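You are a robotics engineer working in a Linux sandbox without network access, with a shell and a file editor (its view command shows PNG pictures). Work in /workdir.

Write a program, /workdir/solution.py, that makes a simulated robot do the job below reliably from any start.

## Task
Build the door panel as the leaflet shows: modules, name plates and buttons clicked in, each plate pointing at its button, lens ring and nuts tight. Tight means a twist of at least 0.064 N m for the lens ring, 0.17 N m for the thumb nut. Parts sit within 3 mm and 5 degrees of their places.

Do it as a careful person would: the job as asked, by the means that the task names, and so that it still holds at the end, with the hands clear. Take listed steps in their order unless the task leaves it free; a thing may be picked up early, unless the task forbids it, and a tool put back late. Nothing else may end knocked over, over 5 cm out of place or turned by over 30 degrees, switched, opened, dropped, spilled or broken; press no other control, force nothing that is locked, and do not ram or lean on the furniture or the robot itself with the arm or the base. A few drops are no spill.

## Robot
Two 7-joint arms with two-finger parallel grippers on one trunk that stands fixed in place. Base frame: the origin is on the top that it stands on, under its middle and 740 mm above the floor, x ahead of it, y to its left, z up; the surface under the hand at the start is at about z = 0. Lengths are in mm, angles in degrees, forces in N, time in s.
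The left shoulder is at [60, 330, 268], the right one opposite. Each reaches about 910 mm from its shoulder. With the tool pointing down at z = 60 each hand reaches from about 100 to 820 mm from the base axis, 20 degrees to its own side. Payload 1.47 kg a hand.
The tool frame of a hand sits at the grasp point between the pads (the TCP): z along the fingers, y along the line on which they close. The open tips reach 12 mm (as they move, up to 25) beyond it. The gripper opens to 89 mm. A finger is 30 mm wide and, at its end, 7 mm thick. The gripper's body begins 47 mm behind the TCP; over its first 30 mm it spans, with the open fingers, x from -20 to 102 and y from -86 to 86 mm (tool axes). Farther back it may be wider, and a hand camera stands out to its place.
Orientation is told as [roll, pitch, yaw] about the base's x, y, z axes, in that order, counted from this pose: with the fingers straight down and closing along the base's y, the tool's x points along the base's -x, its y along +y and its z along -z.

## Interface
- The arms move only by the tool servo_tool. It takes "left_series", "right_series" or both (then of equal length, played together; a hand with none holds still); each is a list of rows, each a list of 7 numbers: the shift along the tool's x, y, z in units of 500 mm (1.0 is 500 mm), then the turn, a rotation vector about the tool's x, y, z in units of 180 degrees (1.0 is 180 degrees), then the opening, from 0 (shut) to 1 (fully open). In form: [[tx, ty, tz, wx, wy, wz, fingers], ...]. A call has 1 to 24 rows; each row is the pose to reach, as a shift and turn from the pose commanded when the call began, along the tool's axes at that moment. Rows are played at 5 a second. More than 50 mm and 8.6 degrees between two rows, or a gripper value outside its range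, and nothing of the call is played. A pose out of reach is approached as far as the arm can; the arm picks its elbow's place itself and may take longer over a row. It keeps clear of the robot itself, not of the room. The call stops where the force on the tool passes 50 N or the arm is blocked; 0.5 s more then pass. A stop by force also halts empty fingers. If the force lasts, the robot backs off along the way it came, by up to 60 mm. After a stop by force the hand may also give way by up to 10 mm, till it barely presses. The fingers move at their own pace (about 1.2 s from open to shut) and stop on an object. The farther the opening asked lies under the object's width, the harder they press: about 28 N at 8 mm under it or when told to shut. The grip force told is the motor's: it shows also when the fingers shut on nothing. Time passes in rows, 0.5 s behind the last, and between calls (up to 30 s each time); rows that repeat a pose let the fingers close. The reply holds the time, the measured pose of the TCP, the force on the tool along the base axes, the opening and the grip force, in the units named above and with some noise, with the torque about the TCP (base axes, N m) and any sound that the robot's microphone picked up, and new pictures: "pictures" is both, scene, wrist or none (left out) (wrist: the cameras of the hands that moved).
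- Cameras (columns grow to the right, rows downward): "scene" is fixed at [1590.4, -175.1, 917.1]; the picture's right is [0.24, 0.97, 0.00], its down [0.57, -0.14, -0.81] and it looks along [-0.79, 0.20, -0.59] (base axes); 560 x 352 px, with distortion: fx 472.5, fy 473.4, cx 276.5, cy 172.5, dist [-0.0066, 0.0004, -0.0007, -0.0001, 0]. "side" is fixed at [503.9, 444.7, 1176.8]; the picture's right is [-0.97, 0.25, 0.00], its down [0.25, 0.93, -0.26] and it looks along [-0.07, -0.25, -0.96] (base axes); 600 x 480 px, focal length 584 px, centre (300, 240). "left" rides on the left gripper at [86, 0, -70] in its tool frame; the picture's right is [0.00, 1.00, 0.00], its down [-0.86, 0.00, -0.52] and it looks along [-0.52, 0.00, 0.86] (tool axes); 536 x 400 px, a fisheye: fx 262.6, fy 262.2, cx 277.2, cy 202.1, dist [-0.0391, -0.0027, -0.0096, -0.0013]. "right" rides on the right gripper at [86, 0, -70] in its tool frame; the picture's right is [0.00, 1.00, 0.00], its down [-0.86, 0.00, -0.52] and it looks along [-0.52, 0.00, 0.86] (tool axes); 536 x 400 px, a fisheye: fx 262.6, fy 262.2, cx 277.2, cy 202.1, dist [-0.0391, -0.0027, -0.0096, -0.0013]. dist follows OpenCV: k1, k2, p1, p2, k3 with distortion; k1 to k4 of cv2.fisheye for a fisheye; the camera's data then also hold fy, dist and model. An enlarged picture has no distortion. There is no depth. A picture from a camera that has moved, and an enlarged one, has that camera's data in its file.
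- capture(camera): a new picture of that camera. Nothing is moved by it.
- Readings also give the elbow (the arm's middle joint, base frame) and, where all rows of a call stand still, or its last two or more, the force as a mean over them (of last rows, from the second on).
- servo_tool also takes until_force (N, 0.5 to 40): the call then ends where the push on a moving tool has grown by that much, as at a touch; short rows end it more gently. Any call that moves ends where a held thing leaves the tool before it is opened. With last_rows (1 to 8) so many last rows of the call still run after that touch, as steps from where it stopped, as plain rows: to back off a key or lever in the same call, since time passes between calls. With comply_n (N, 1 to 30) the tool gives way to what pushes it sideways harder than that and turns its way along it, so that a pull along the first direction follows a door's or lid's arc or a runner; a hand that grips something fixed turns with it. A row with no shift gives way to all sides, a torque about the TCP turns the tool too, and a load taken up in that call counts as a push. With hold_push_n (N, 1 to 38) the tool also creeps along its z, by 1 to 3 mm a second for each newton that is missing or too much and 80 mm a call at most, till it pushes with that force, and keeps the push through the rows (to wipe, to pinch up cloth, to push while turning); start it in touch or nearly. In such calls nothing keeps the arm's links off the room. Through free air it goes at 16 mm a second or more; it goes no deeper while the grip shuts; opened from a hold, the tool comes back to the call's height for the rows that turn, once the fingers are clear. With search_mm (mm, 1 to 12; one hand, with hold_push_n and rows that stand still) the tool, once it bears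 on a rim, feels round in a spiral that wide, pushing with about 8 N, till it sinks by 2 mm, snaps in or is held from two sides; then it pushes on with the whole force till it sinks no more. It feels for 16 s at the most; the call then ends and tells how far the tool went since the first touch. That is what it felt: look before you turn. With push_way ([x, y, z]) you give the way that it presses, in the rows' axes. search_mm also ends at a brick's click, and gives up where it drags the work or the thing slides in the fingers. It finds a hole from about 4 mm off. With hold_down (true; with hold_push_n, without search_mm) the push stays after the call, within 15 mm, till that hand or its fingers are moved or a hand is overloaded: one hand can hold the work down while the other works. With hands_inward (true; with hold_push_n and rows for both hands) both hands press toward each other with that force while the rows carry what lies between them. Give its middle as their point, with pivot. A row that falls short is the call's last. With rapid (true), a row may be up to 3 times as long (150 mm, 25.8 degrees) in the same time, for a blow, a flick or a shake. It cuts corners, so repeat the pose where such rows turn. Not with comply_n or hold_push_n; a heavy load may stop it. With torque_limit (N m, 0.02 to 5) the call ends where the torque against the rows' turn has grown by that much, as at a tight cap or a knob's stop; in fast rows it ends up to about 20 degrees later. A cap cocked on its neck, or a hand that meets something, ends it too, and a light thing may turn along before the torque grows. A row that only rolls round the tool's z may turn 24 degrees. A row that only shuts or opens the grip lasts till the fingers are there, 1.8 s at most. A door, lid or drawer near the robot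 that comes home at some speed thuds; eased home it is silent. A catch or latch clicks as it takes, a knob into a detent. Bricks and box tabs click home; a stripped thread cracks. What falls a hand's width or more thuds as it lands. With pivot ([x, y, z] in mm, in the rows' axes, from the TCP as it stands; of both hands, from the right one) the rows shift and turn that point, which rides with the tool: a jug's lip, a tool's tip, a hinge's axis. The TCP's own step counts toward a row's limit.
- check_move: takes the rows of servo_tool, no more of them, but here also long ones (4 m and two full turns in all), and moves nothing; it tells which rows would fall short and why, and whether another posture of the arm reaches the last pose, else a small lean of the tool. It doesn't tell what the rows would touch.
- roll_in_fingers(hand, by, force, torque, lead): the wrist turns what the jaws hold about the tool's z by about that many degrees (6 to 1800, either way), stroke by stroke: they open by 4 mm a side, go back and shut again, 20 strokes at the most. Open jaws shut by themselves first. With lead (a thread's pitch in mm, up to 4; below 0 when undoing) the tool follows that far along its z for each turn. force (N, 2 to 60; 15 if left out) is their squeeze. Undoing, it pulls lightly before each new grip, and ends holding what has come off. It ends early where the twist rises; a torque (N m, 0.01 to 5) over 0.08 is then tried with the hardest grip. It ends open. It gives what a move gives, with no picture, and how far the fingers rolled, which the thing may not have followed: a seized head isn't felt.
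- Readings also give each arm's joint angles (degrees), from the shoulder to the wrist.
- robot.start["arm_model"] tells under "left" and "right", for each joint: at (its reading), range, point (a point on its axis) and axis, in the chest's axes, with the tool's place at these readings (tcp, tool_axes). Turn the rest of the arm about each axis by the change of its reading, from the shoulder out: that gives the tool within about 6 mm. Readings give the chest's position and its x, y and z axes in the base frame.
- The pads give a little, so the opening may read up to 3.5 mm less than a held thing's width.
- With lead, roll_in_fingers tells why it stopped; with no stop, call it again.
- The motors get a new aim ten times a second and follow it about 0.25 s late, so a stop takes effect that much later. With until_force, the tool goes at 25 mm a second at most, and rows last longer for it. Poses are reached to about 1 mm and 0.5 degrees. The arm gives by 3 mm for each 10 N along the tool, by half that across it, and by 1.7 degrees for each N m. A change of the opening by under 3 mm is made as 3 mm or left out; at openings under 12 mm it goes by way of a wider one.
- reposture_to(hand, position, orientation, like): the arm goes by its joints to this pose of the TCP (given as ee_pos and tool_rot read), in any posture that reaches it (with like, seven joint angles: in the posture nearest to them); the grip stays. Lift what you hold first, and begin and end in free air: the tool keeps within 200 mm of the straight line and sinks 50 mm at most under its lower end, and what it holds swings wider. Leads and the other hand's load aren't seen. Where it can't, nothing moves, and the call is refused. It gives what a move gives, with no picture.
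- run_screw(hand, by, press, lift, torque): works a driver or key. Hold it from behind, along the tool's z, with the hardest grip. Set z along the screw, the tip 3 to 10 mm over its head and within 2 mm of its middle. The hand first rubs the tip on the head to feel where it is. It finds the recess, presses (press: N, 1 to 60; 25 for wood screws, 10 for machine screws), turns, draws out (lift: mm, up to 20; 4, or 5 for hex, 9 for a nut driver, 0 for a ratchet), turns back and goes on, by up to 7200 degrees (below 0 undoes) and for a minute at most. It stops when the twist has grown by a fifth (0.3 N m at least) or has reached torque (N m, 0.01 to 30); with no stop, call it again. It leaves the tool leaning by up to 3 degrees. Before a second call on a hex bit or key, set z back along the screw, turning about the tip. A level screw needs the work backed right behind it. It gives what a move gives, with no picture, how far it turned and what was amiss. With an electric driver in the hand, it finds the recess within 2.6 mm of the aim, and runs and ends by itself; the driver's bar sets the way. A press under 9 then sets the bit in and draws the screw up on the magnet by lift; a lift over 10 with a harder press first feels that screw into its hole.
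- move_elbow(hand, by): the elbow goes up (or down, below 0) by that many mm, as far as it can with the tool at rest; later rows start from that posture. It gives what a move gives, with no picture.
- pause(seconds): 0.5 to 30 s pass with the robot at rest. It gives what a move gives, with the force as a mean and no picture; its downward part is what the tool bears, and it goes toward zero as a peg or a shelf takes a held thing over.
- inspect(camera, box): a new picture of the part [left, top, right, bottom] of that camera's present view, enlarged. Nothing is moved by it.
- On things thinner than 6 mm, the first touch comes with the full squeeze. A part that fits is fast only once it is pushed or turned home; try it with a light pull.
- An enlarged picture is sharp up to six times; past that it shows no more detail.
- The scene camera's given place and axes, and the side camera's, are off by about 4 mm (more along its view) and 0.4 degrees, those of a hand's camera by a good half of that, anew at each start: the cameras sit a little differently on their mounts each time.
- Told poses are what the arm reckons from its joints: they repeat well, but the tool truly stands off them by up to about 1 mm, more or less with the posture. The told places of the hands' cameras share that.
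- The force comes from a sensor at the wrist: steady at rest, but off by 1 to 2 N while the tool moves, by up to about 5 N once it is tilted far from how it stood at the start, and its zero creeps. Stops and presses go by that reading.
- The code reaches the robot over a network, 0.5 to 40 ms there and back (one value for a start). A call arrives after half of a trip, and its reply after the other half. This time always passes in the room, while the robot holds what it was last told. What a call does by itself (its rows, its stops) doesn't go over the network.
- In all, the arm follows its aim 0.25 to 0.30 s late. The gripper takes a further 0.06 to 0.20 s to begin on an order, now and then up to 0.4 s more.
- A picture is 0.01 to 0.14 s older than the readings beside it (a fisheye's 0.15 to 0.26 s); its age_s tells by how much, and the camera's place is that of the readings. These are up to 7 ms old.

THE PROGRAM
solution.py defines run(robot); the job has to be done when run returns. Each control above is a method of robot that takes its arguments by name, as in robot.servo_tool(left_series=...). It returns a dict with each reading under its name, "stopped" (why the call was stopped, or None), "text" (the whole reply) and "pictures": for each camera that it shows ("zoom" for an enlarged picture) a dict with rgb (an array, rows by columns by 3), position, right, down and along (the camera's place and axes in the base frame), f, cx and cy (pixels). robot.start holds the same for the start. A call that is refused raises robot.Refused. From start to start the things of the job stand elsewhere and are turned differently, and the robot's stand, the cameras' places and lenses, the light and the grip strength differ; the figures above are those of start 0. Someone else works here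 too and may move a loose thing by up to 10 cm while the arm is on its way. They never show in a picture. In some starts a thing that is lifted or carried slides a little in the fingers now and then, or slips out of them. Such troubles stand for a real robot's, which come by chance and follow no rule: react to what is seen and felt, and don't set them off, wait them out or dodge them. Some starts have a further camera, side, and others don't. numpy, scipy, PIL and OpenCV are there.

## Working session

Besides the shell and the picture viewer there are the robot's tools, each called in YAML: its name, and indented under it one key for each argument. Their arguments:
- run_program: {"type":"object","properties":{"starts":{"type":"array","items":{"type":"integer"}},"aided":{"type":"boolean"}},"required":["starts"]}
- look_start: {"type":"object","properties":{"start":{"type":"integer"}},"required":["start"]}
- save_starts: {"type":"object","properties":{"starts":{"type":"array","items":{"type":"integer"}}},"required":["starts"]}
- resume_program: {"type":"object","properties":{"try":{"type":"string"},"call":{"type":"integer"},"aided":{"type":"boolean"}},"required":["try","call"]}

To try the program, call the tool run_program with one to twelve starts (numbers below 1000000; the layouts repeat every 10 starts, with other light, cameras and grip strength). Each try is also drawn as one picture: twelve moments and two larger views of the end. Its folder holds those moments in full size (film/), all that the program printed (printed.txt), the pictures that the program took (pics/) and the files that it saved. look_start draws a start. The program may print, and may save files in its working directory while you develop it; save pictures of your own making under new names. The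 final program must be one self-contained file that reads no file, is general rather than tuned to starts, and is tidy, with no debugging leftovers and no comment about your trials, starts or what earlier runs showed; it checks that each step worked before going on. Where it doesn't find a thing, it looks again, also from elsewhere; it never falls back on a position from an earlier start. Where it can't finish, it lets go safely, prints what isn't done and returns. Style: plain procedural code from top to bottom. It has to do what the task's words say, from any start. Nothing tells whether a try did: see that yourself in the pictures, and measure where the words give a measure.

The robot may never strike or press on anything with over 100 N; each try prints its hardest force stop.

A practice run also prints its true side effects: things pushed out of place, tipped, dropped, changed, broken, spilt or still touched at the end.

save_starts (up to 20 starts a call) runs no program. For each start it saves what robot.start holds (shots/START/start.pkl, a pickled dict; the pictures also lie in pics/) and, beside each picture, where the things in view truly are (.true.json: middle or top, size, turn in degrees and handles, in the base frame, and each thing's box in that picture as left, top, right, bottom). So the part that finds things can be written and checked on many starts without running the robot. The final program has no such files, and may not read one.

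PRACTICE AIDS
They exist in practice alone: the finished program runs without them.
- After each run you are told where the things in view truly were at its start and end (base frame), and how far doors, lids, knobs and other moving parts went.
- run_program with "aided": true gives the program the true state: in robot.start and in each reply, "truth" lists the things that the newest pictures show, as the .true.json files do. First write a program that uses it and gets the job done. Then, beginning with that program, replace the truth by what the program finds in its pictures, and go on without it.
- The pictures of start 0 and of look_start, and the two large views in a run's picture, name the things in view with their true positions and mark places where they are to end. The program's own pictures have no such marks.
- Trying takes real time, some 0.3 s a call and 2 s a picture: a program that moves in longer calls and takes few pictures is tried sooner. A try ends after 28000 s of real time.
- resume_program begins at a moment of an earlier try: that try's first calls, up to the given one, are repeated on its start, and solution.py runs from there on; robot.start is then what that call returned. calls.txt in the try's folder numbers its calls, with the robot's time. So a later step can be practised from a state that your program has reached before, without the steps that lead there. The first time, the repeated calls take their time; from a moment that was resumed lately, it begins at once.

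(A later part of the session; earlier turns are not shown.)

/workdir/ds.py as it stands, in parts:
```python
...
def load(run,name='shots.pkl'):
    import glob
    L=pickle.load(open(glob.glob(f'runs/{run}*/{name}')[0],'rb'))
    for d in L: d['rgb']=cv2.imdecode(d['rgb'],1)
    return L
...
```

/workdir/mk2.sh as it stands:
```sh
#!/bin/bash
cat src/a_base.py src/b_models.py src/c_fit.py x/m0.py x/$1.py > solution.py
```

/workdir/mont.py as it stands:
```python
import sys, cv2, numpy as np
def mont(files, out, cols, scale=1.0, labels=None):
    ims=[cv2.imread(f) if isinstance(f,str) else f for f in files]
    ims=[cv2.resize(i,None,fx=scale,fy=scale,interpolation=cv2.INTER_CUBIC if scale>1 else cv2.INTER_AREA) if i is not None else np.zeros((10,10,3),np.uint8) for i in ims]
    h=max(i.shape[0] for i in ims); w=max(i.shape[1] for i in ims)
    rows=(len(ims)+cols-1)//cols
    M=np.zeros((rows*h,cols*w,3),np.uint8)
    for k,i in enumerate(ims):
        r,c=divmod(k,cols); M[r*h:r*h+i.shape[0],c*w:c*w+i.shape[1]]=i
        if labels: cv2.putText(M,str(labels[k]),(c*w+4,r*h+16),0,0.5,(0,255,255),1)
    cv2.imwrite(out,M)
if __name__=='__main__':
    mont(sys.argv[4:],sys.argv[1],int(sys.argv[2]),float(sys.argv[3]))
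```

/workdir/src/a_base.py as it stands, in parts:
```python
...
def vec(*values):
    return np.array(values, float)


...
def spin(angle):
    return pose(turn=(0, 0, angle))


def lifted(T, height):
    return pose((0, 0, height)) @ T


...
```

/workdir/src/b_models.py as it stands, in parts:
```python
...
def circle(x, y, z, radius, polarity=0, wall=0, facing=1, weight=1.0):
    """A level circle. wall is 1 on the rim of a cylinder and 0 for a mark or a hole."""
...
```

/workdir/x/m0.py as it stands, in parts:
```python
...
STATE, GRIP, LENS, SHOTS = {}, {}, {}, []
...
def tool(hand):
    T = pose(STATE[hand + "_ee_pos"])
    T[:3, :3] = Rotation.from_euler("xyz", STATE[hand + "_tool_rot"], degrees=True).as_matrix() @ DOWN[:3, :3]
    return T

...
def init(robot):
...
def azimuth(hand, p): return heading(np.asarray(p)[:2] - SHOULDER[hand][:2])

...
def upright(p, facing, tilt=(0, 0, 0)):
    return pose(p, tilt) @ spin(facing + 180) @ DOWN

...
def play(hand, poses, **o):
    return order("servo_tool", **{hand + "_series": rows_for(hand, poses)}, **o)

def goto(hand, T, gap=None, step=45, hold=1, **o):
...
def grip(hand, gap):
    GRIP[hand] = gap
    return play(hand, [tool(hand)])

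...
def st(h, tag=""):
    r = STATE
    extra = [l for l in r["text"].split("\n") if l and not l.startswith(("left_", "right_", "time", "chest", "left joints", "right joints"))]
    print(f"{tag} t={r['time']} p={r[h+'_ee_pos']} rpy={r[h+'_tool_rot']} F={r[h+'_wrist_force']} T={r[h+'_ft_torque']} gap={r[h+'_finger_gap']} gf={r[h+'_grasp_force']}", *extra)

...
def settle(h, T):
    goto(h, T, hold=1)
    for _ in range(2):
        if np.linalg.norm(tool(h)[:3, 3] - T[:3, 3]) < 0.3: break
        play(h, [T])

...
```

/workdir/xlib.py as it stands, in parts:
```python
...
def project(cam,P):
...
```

View /workdir/v/a.png

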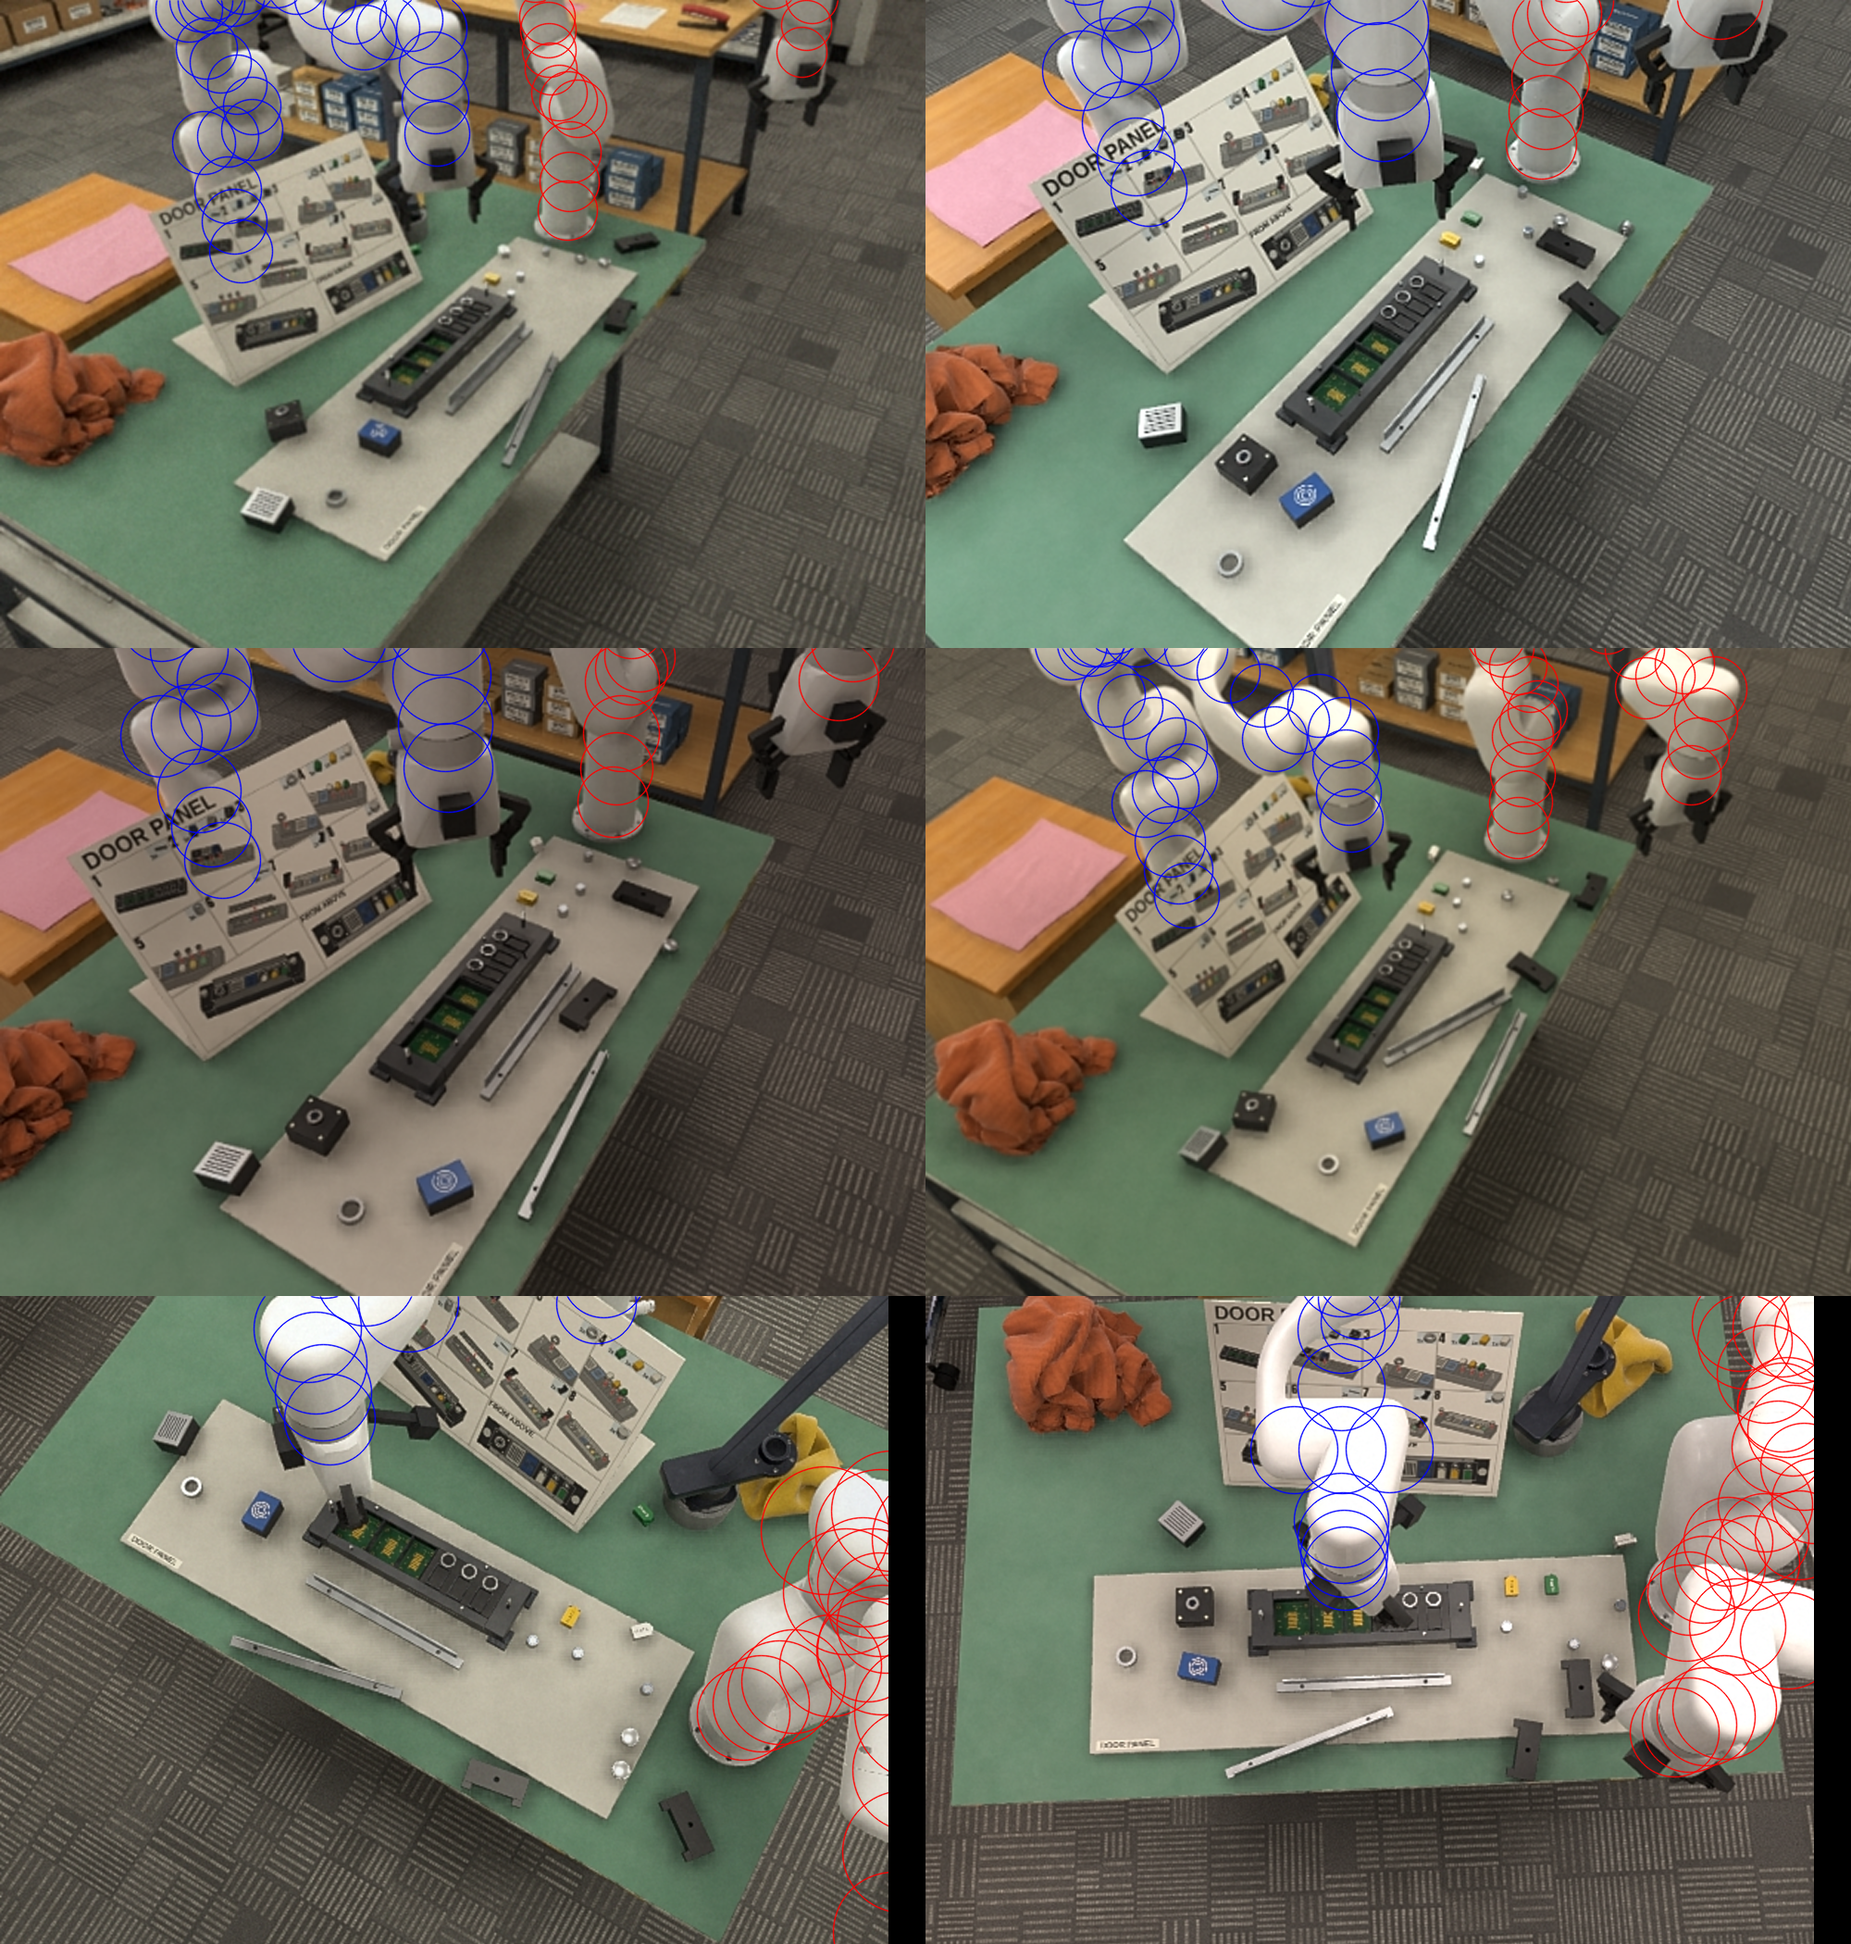

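```bash
cd /workdir && python3 - <<'E'
import pickle,numpy as np,cv2
from xlib import project
from mont import mont
ims=[]
for s in range(20):
    d=pickle.load(open(f'shots/{s}/start.pkl','rb'))
    if 'side' not in d['pictures']: continue
    cam=d['pictures']['side']; k=2.0
    im=cv2.resize((255*(cam['rgb'][:,:,::-1]/255.)**.7).astype(np.uint8),None,fx=k,fy=k,interpolation=cv2.INTER_CUBIC).copy()
    for z in (0,100,200,300):
        u=project(cam,[0,0,z])[0]; cv2.circle(im,tuple(int(a) for a in (u+.5)*k),3,(0,0,255),-1)
    for p in ((100,0,0),(0,100,0)):
        u=project(cam,p)[0]; cv2.circle(im,tuple(int(a) for a in (u+.5)*k),3,(0,255,255),-1)
    u=(project(cam,[0,0,80])[0]+.5)*k
    c=cv2.getRectSubPix(im,(400,400),tuple(map(float,u))); cv2.putText(c,str(s),(5,25),0,.8,(255,255,255),2); ims.append(c)
mont(ims[:10],'v/a.png',5)
ims=[]
for s in (5,15,8,18):
    d=pickle.load(open(f'shots/{s}/start.pkl','rb'))
    for c in ('scene','side'):
        if c in d['pictures']: ims.append(cv2.resize(d['pictures'][c]['rgb'][:,:,::-1],None,fx=1.15,fy=1.15,interpolation=cv2.INTER_CUBIC))
mont(ims,'v/b.png',3)
E
```

```text
(no output)
```

View /workdir/v/a.png

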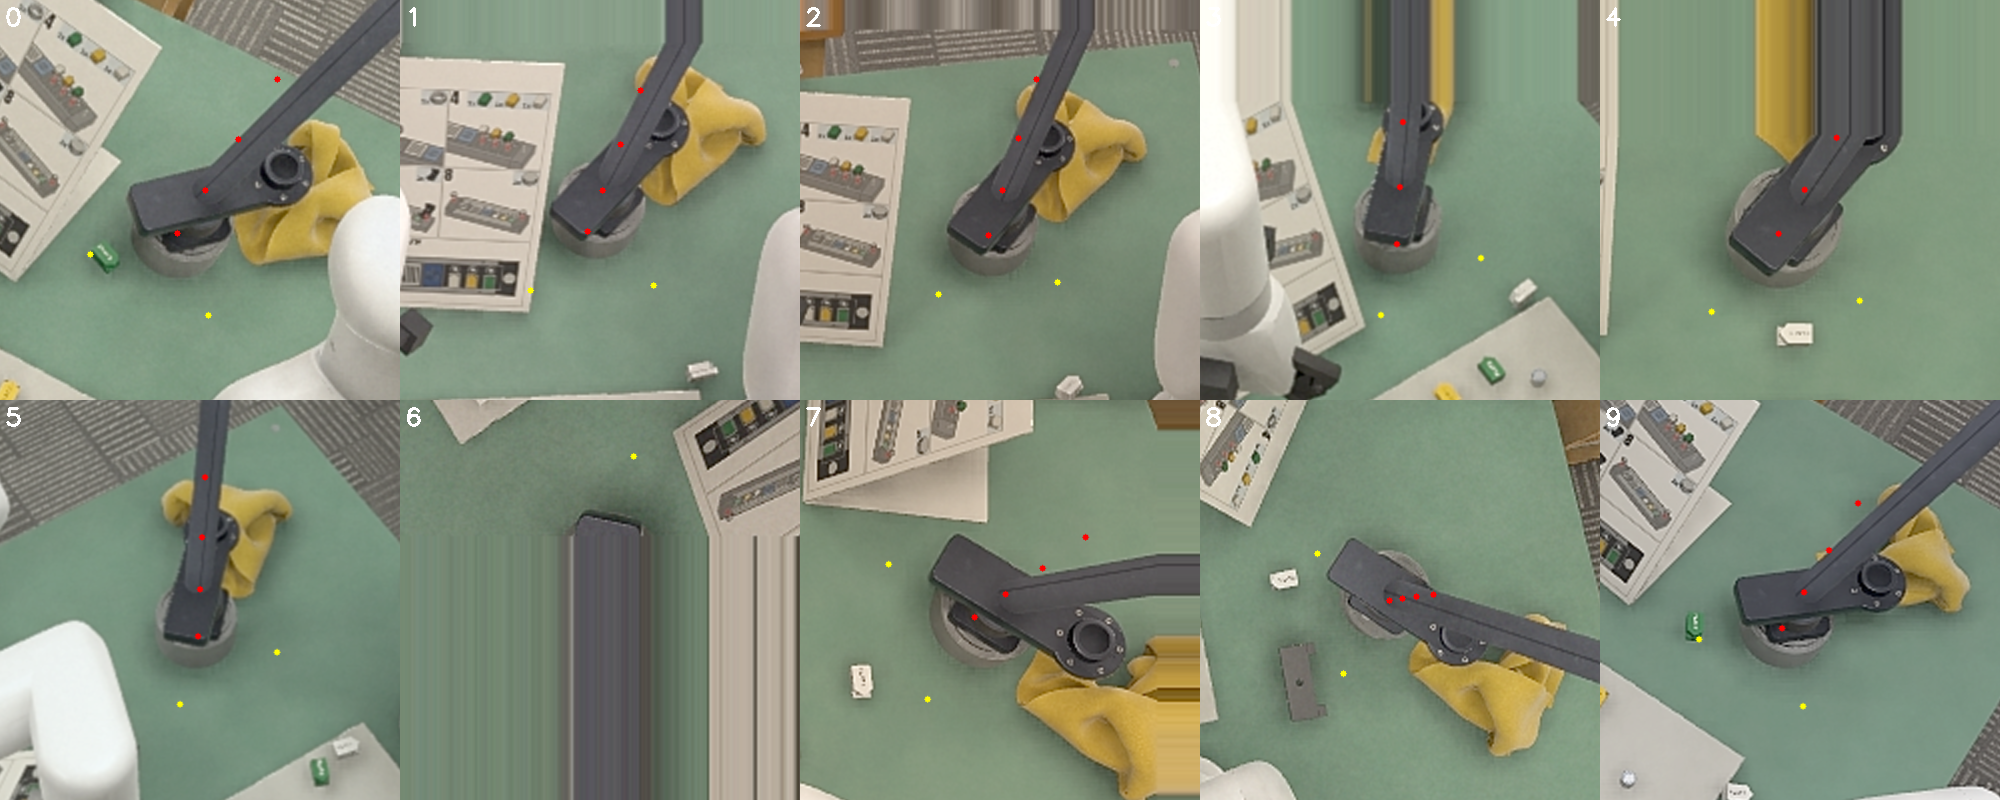

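View /workdir/v/b.png

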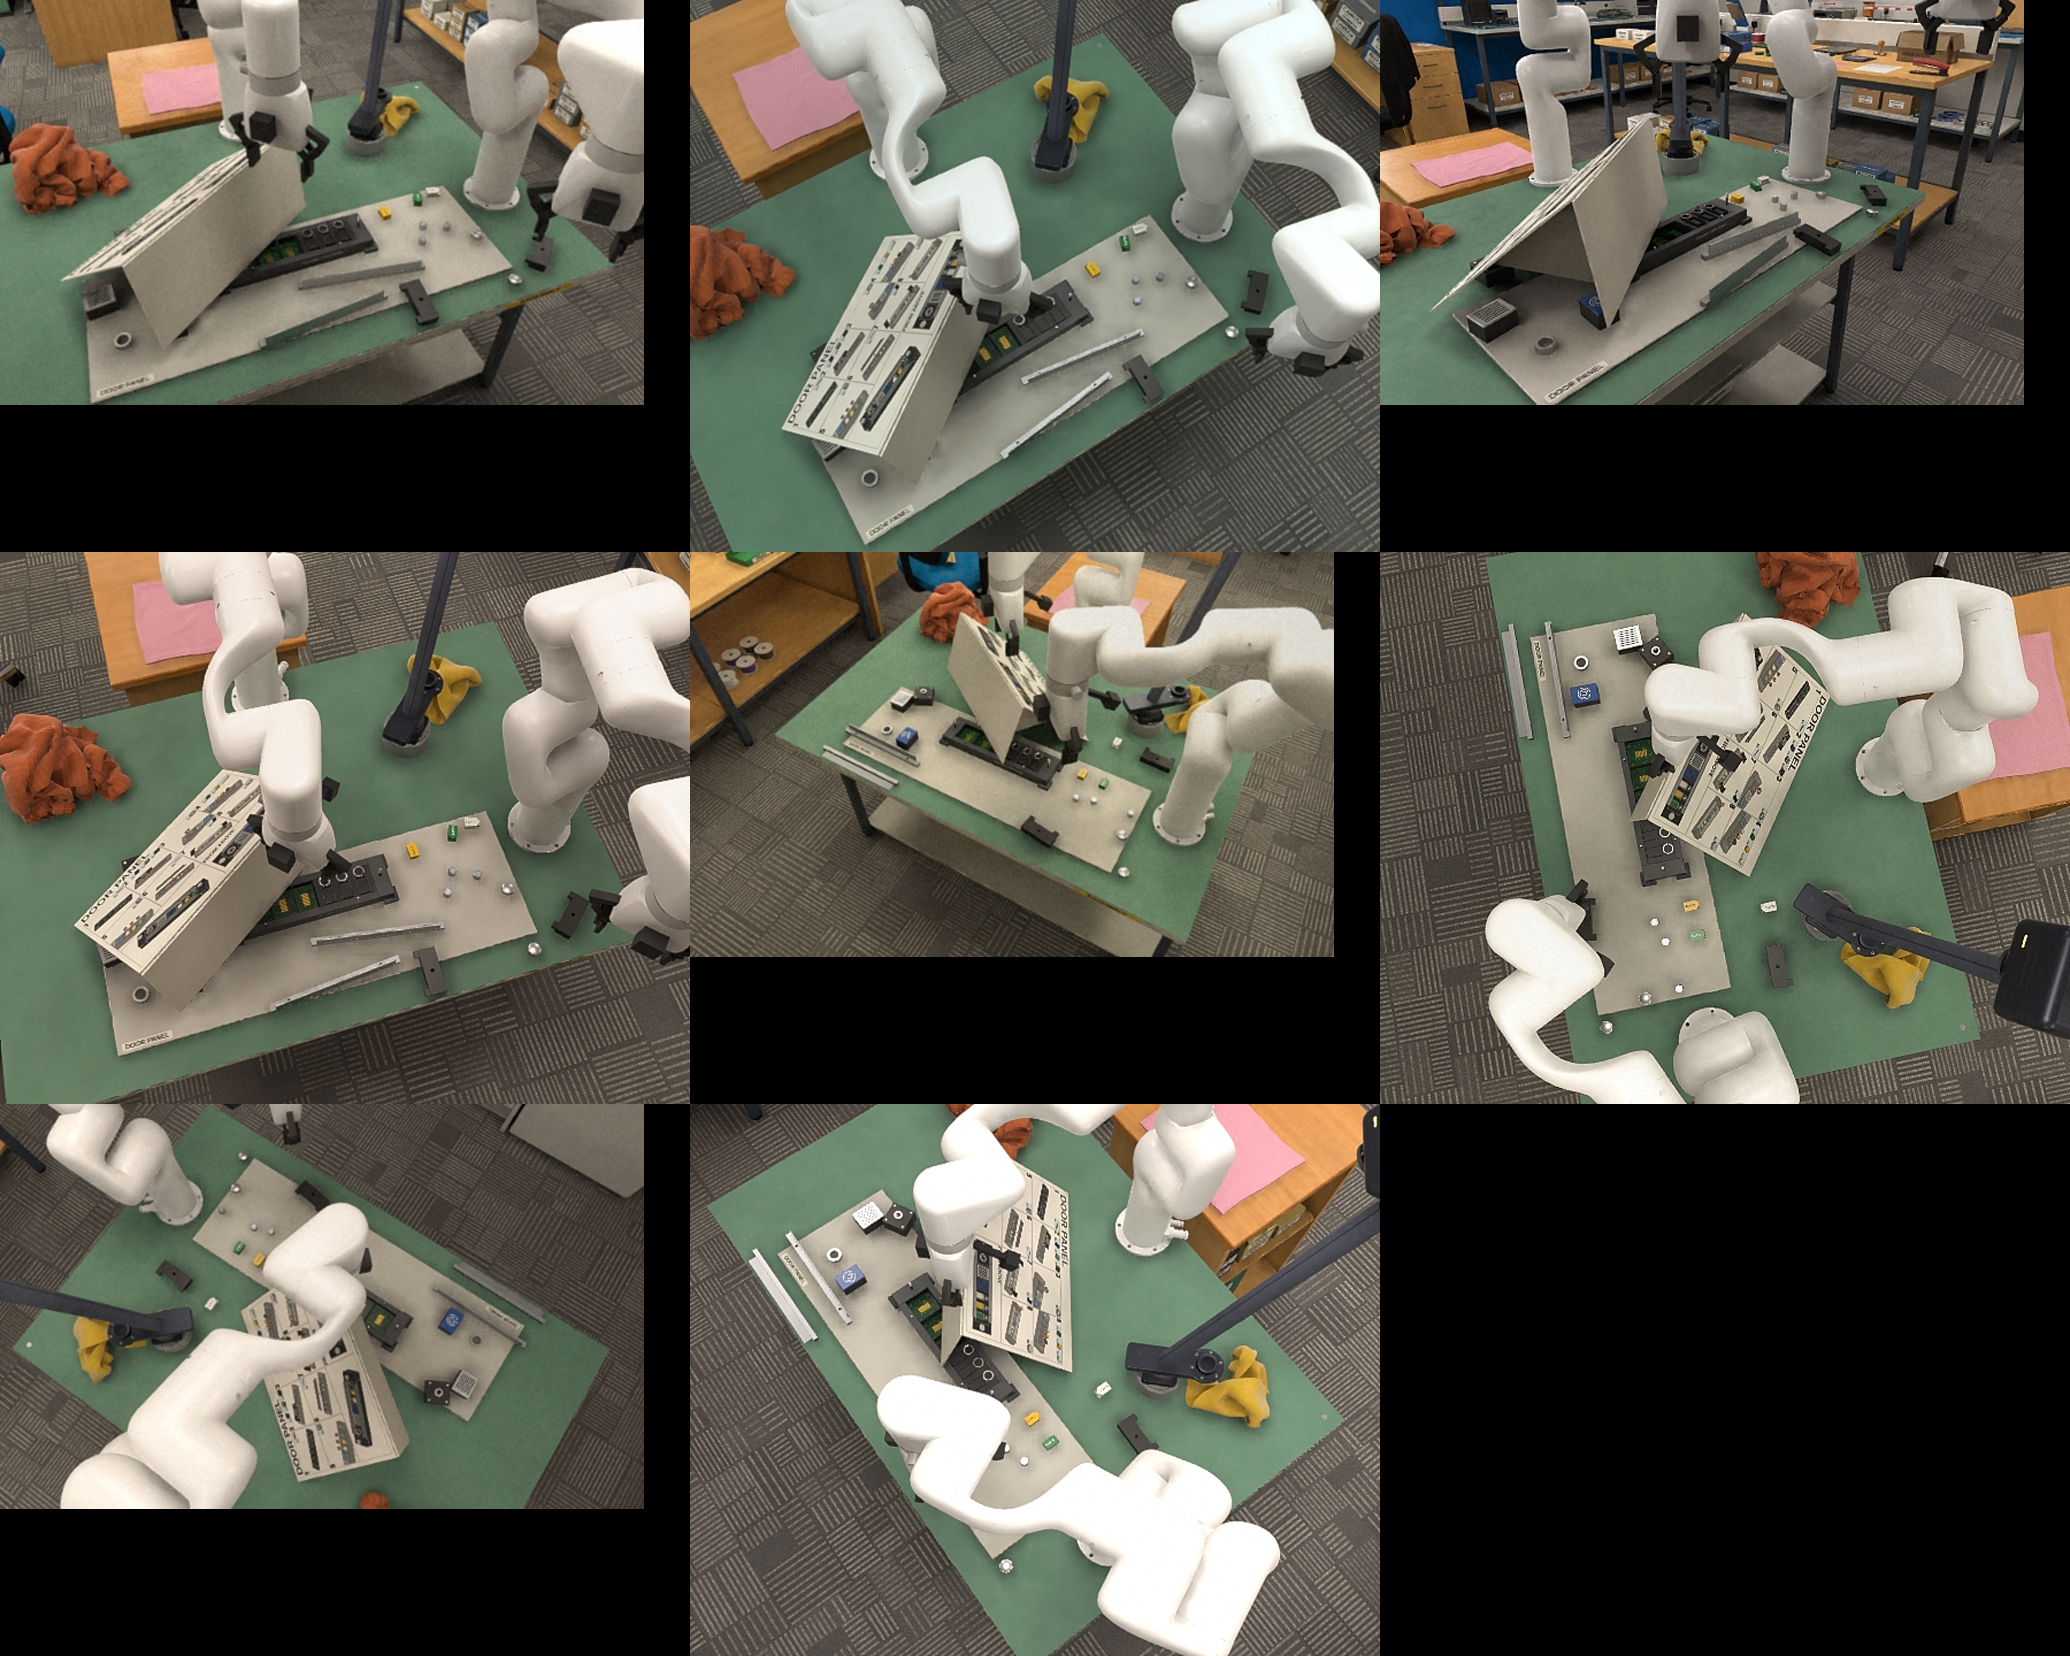

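```bash
cd /workdir
cat > x/e11.py <<'E'

def twist(h, step, n, **o):
    return play(h, [tool(h) @ spin(step * j) for j in range(1, n + 1)], **o)

def run(robot):
    init(robot); h = "left"
    grip(h, 31)
    p = vec(322.2, 102.2, 91.5)
    G = upright(p, azimuth(h, p) + 160)
    for name, G, gap, limit in (("nut", G, 31, 0.08), ("ring", upright(vec(495.6, -71.2, 79.5), azimuth(h, (496, -72)) + 100), 38, 0.05)):
        if name == "ring":
            goto(h, lifted(tool(h), 60)); goto(h, lifted(G, 60), gap=gap)
        settle(h, G); st(h, name)
        grip(h, 10); st(h, "shut")
        if name == "ring":
            twist(h, -6, 10); st(h, "undone")
        for k in range(5):
            r = twist(h, 13, 24, torque_limit=limit) if name == "nut" else twist(h, 6, 20, torque_limit=limit); st(h, "turn")
            if r["stopped"]: break
            grip(h, gap); twist(h, -24, 13); settle(h, G); grip(h, 10); st(h, "regrip")
        for k in range(14):
            r = play(h, [tool(h) @ spin(4)] * 3); st(h, "step")
            if "crack" in r["text"] or STATE[h + "_joint angles"][6] < -170: break
        grip(h, gap); st(h, "open")
E
./mk2.sh e11; python3 -c "import solution"
```

```text
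(no output)
```

resume_program:
  try: "013_start1"
  call: 337

```text
start 1: the program ran to its end; ended at 551 s after 52 calls; force stops 0; side effects: none; picture: runs/014_start1/film.png
truly, at the start (base frame, mm): side rail middle [494.0, 70.0, 23.0], turned 135.0 degrees; end block middle [410.0, 304.0, 16.0], turned 123.0 degrees; side rail middle [610.0, 71.0, 23.0], turned -26.0 degrees; end block middle [291.0, 303.0, 18.0], turned 135.0 degrees; camera module middle [580.0, -191.0, 26.0], turned 135.0 degrees; speaker module middle [500.0, -300.0, 15.0], turned 2.0 degrees; reader module middle [641.0, -120.0, 23.0], turned -149.0 degrees; lens ring middle [701.0, -214.0, 14.0], turned -59.0 degrees; white name plate middle [65.0, 210.0, 9.0], turned 65.0 degrees; call button middle [290.0, 167.0, 16.0], turned 42.0 degrees; yellow name plate middle [237.0, 131.0, 16.0], turned 135.0 degrees; call button middle [243.0, 257.0, 16.0], turned -54.0 degrees; green name plate middle [194.0, 173.0, 16.0], turned 135.0 degrees; call button middle [151.0, 269.0, 16.0], turned -112.0 degrees; thumb nut middle [228.0, 313.0, 16.0], turned -117.0 degrees; thumb nut middle [258.0, 415.0, 11.0], turned -141.0 degrees
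truly, at the end (base frame, mm): side rail middle [399.0, -25.0, 53.0], turned 135.0 degrees; end block middle [410.0, 304.0, 16.0], turned 123.0 degrees; side rail middle [484.0, 56.0, 12.0], turned -45.0 degrees; end block middle [326.0, 98.0, 48.0], turned 135.0 degrees; camera module middle [496.0, -72.0, 38.0], turned 134.0 degrees; speaker module middle [459.0, -35.0, 35.0], turned -45.0 degrees; reader module middle [428.0, -3.0, 35.0], turned 135.0 degrees; lens ring middle [496.0, -72.0, 56.0], turned 68.0 degrees; white name plate middle [65.0, 210.0, 9.0], turned 65.0 degrees; call button middle [361.0, 39.0, 46.0], turned 41.0 degrees; yellow name plate middle [381.0, 59.0, 46.0], turned 135.0 degrees; call button middle [243.0, 257.0, 16.0], turned -54.0 degrees; green name plate middle [195.0, 173.0, 16.0], turned 135.0 degrees; call button middle [151.0, 270.0, 16.0], turned -112.0 degrees; thumb nut middle [322.0, 102.0, 66.0], turned 1.0 degrees; thumb nut middle [258.0, 415.0, 11.0], turned -141.0 degrees
, -7.1] F=[0.6, 0.2, 0.2] T=[-0.12, 0.08, 0.14] gap=22.7 gf=27.8
open t=516.5 p=[322.3, 102.2, 90.2] rpy=[0.4, 0.2, -7.1] F=[0.4, 0.5, 0.0] T=[-0.06, 0.06, 0.01] gap=31.2 gf=0.1
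ring t=527.0 p=[495.7, -71.2, 79.3] rpy=[0.1, -0.1, -122.8] F=[0.4, 0.4, 0.1] T=[-0.05, 0.07, 0.02] gap=38.1 gf=0.1
shut t=528.1 p=[495.5, -71.1, 79.1] rpy=[0.0, -0.1, -122.8] F=[-0.2, 0.8, 0.2] T=[-0.05, 0.09, 0.01] gap=28.5 gf=28.4
undone t=530.7 p=[495.3, -71.1, 79.3] rpy=[0.0, 0.1, -62.8] F=[-2.4, 1.9, 1.0] T=[-0.04, 0.1, 0.0] gap=28.5 gf=28.4
turn t=533.9 p=[495.4, -71.1, 79.2] rpy=[0.0, 0.0, -109.4] F=[0.2, 0.3, 0.2] T=[-0.05, 0.06, -0.06] gap=28.0 gf=27.9 stopped in row 9 (left hand): the torque grew by the amount asked; the commanded pose is now the measured one
step t=535.1 p=[495.5, -71.1, 79.2] rpy=[0.0, 0.0, -113.0] F=[0.4, 0.3, 0.2] T=[-0.05, 0.05, 0.08] gap=28.0 gf=28.3
step t=536.2 p=[495.5, -71.0, 79.1] rpy=[0.0, 0.0, -117.2] F=[0.6, 0.4, 0.2] T=[-0.04, 0.04, -0.02] gap=27.5 gf=27.8
step t=537.4 p=[495.5, -71.1, 79.1] rpy=[0.0, 0.0, -121.0] F=[0.5, 0.2, 0.2] T=[-0.03, 0.06, 0.08] gap=27.2 gf=27.3
step t=538.6 p=[495.5, -71.1, 79.1] rpy=[0.0, 0.0, -125.0] F=[0.4, 0.1, 0.2] T=[-0.06, 0.06, 0.1] gap=27.2 gf=28.2
step t=539.8 p=[495.6, -71.1, 79.1] rpy=[0.0, 0.0, -129.1] F=[0.5, 0.3, 0.3] T=[-0.04, 0.04, 0.11] gap=27.2 gf=27.8
step t=541.0 p=[495.6, -71.1, 79.1] rpy=[0.0, 0.0, -133.1] F=[0.4, 0.2, 0.3] T=[-0.07, 0.05, 0.1] gap=27.2 gf=27.9
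step t=542.1 p=[496.0, -70.8, 79.1] rpy=[0.0, 0.0, -136.6] F=[1.2, 0.7, 0.1] T=[-0.05, 0.06, 0.47] gap=27.2 gf=27.8
step t=543.3 p=[495.6, -71.2, 79.1] rpy=[0.0, 0.0, -140.3] F=[0.1, 0.4, 0.2] T=[-0.04, 0.05, 0.44] gap=28.0 gf=27.7
step t=544.5 p=[496.1, -70.8, 79.0] rpy=[0.1, 0.1, -144.5] F=[2.5, -1.3, 0.1] T=[-0.02, 0.02, 0.48] gap=28.5 gf=27.6
step t=545.7 p=[495.9, -71.0, 79.0] rpy=[0.1, -0.2, -148.5] F=[0.7, 0.2, 0.3] T=[-0.11, 0.01, 0.4] gap=28.8 gf=28.3
step t=546.8 p=[496.1, -71.0, 79.0] rpy=[0.1, -0.2, -152.7] F=[0.9, 0.0, 0.0] T=[-0.02, 0.06, 0.37] gap=29.1 gf=28.7
step t=548.0 p=[495.7, -71.2, 79.0] rpy=[0.2, -0.1, -156.7] F=[0.5, 0.1, 0.3] T=[-0.06, 0.04, 0.27] gap=29.1 gf=27.7
step t=549.2 p=[495.7, -71.2, 79.0] rpy=[0.2, -0.1, -160.8] F=[0.1, 0.2, 0.2] T=[-0.05, 0.05, 0.25] gap=29.1 gf=28.2
step t=550.4 p=[495.9, -71.2, 79.0] rpy=[0.2, -0.1, -165.1] F=[0.8, 0.0, 0.0] T=[-0.03, 0.05, 0.16] gap=28.8 gf=27.5
open t=551.3 p=[495.9, -71.2, 78.9] rpy=[0.2, -0.1, -165.1] F=[0.4, 0.2, -0.1] T=[-0.02, 0.08, 0.01] gap=38.1 gf=0.2
```

```bash
cd /workdir && ls && ls src x runs && wc -l src/* x/*
```

```text
ba0.py
cal7.npy
dev.py
ds.py
e1.py
e2.py
e3.py
e4.py
e5.py
e6.py
kin.py
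layouts.json
mk.sh
mk2.sh
mont.py
mounts.pkl
mounts2.pkl
o2.py
ortho.py
pics
runs
shots
solution.py
src
start0
t1.py
t2.py
t3.py
t4.py
tri.py
truth.py
tune.py
v
x
xlib.py
runs:
002_start1
003_start1
004_start1
005_start5
006_start5
007_start1
008_start1
009_start21
009_start25
010_start1
011_start1
012_start1
013_start1
014_start1

src:
a_base.py
b_models.py
c_fit.py

x:
e10.py
e11.py
e7.py
e8.py
e9.py
m0.py
   73 src/a_base.py
  115 src/b_models.py
  172 src/c_fit.py
   56 x/e10.py
   24 x/e11.py
   37 x/e7.py
   31 x/e8.py
   33 x/e9.py
  147 x/m0.py
  688 total
```

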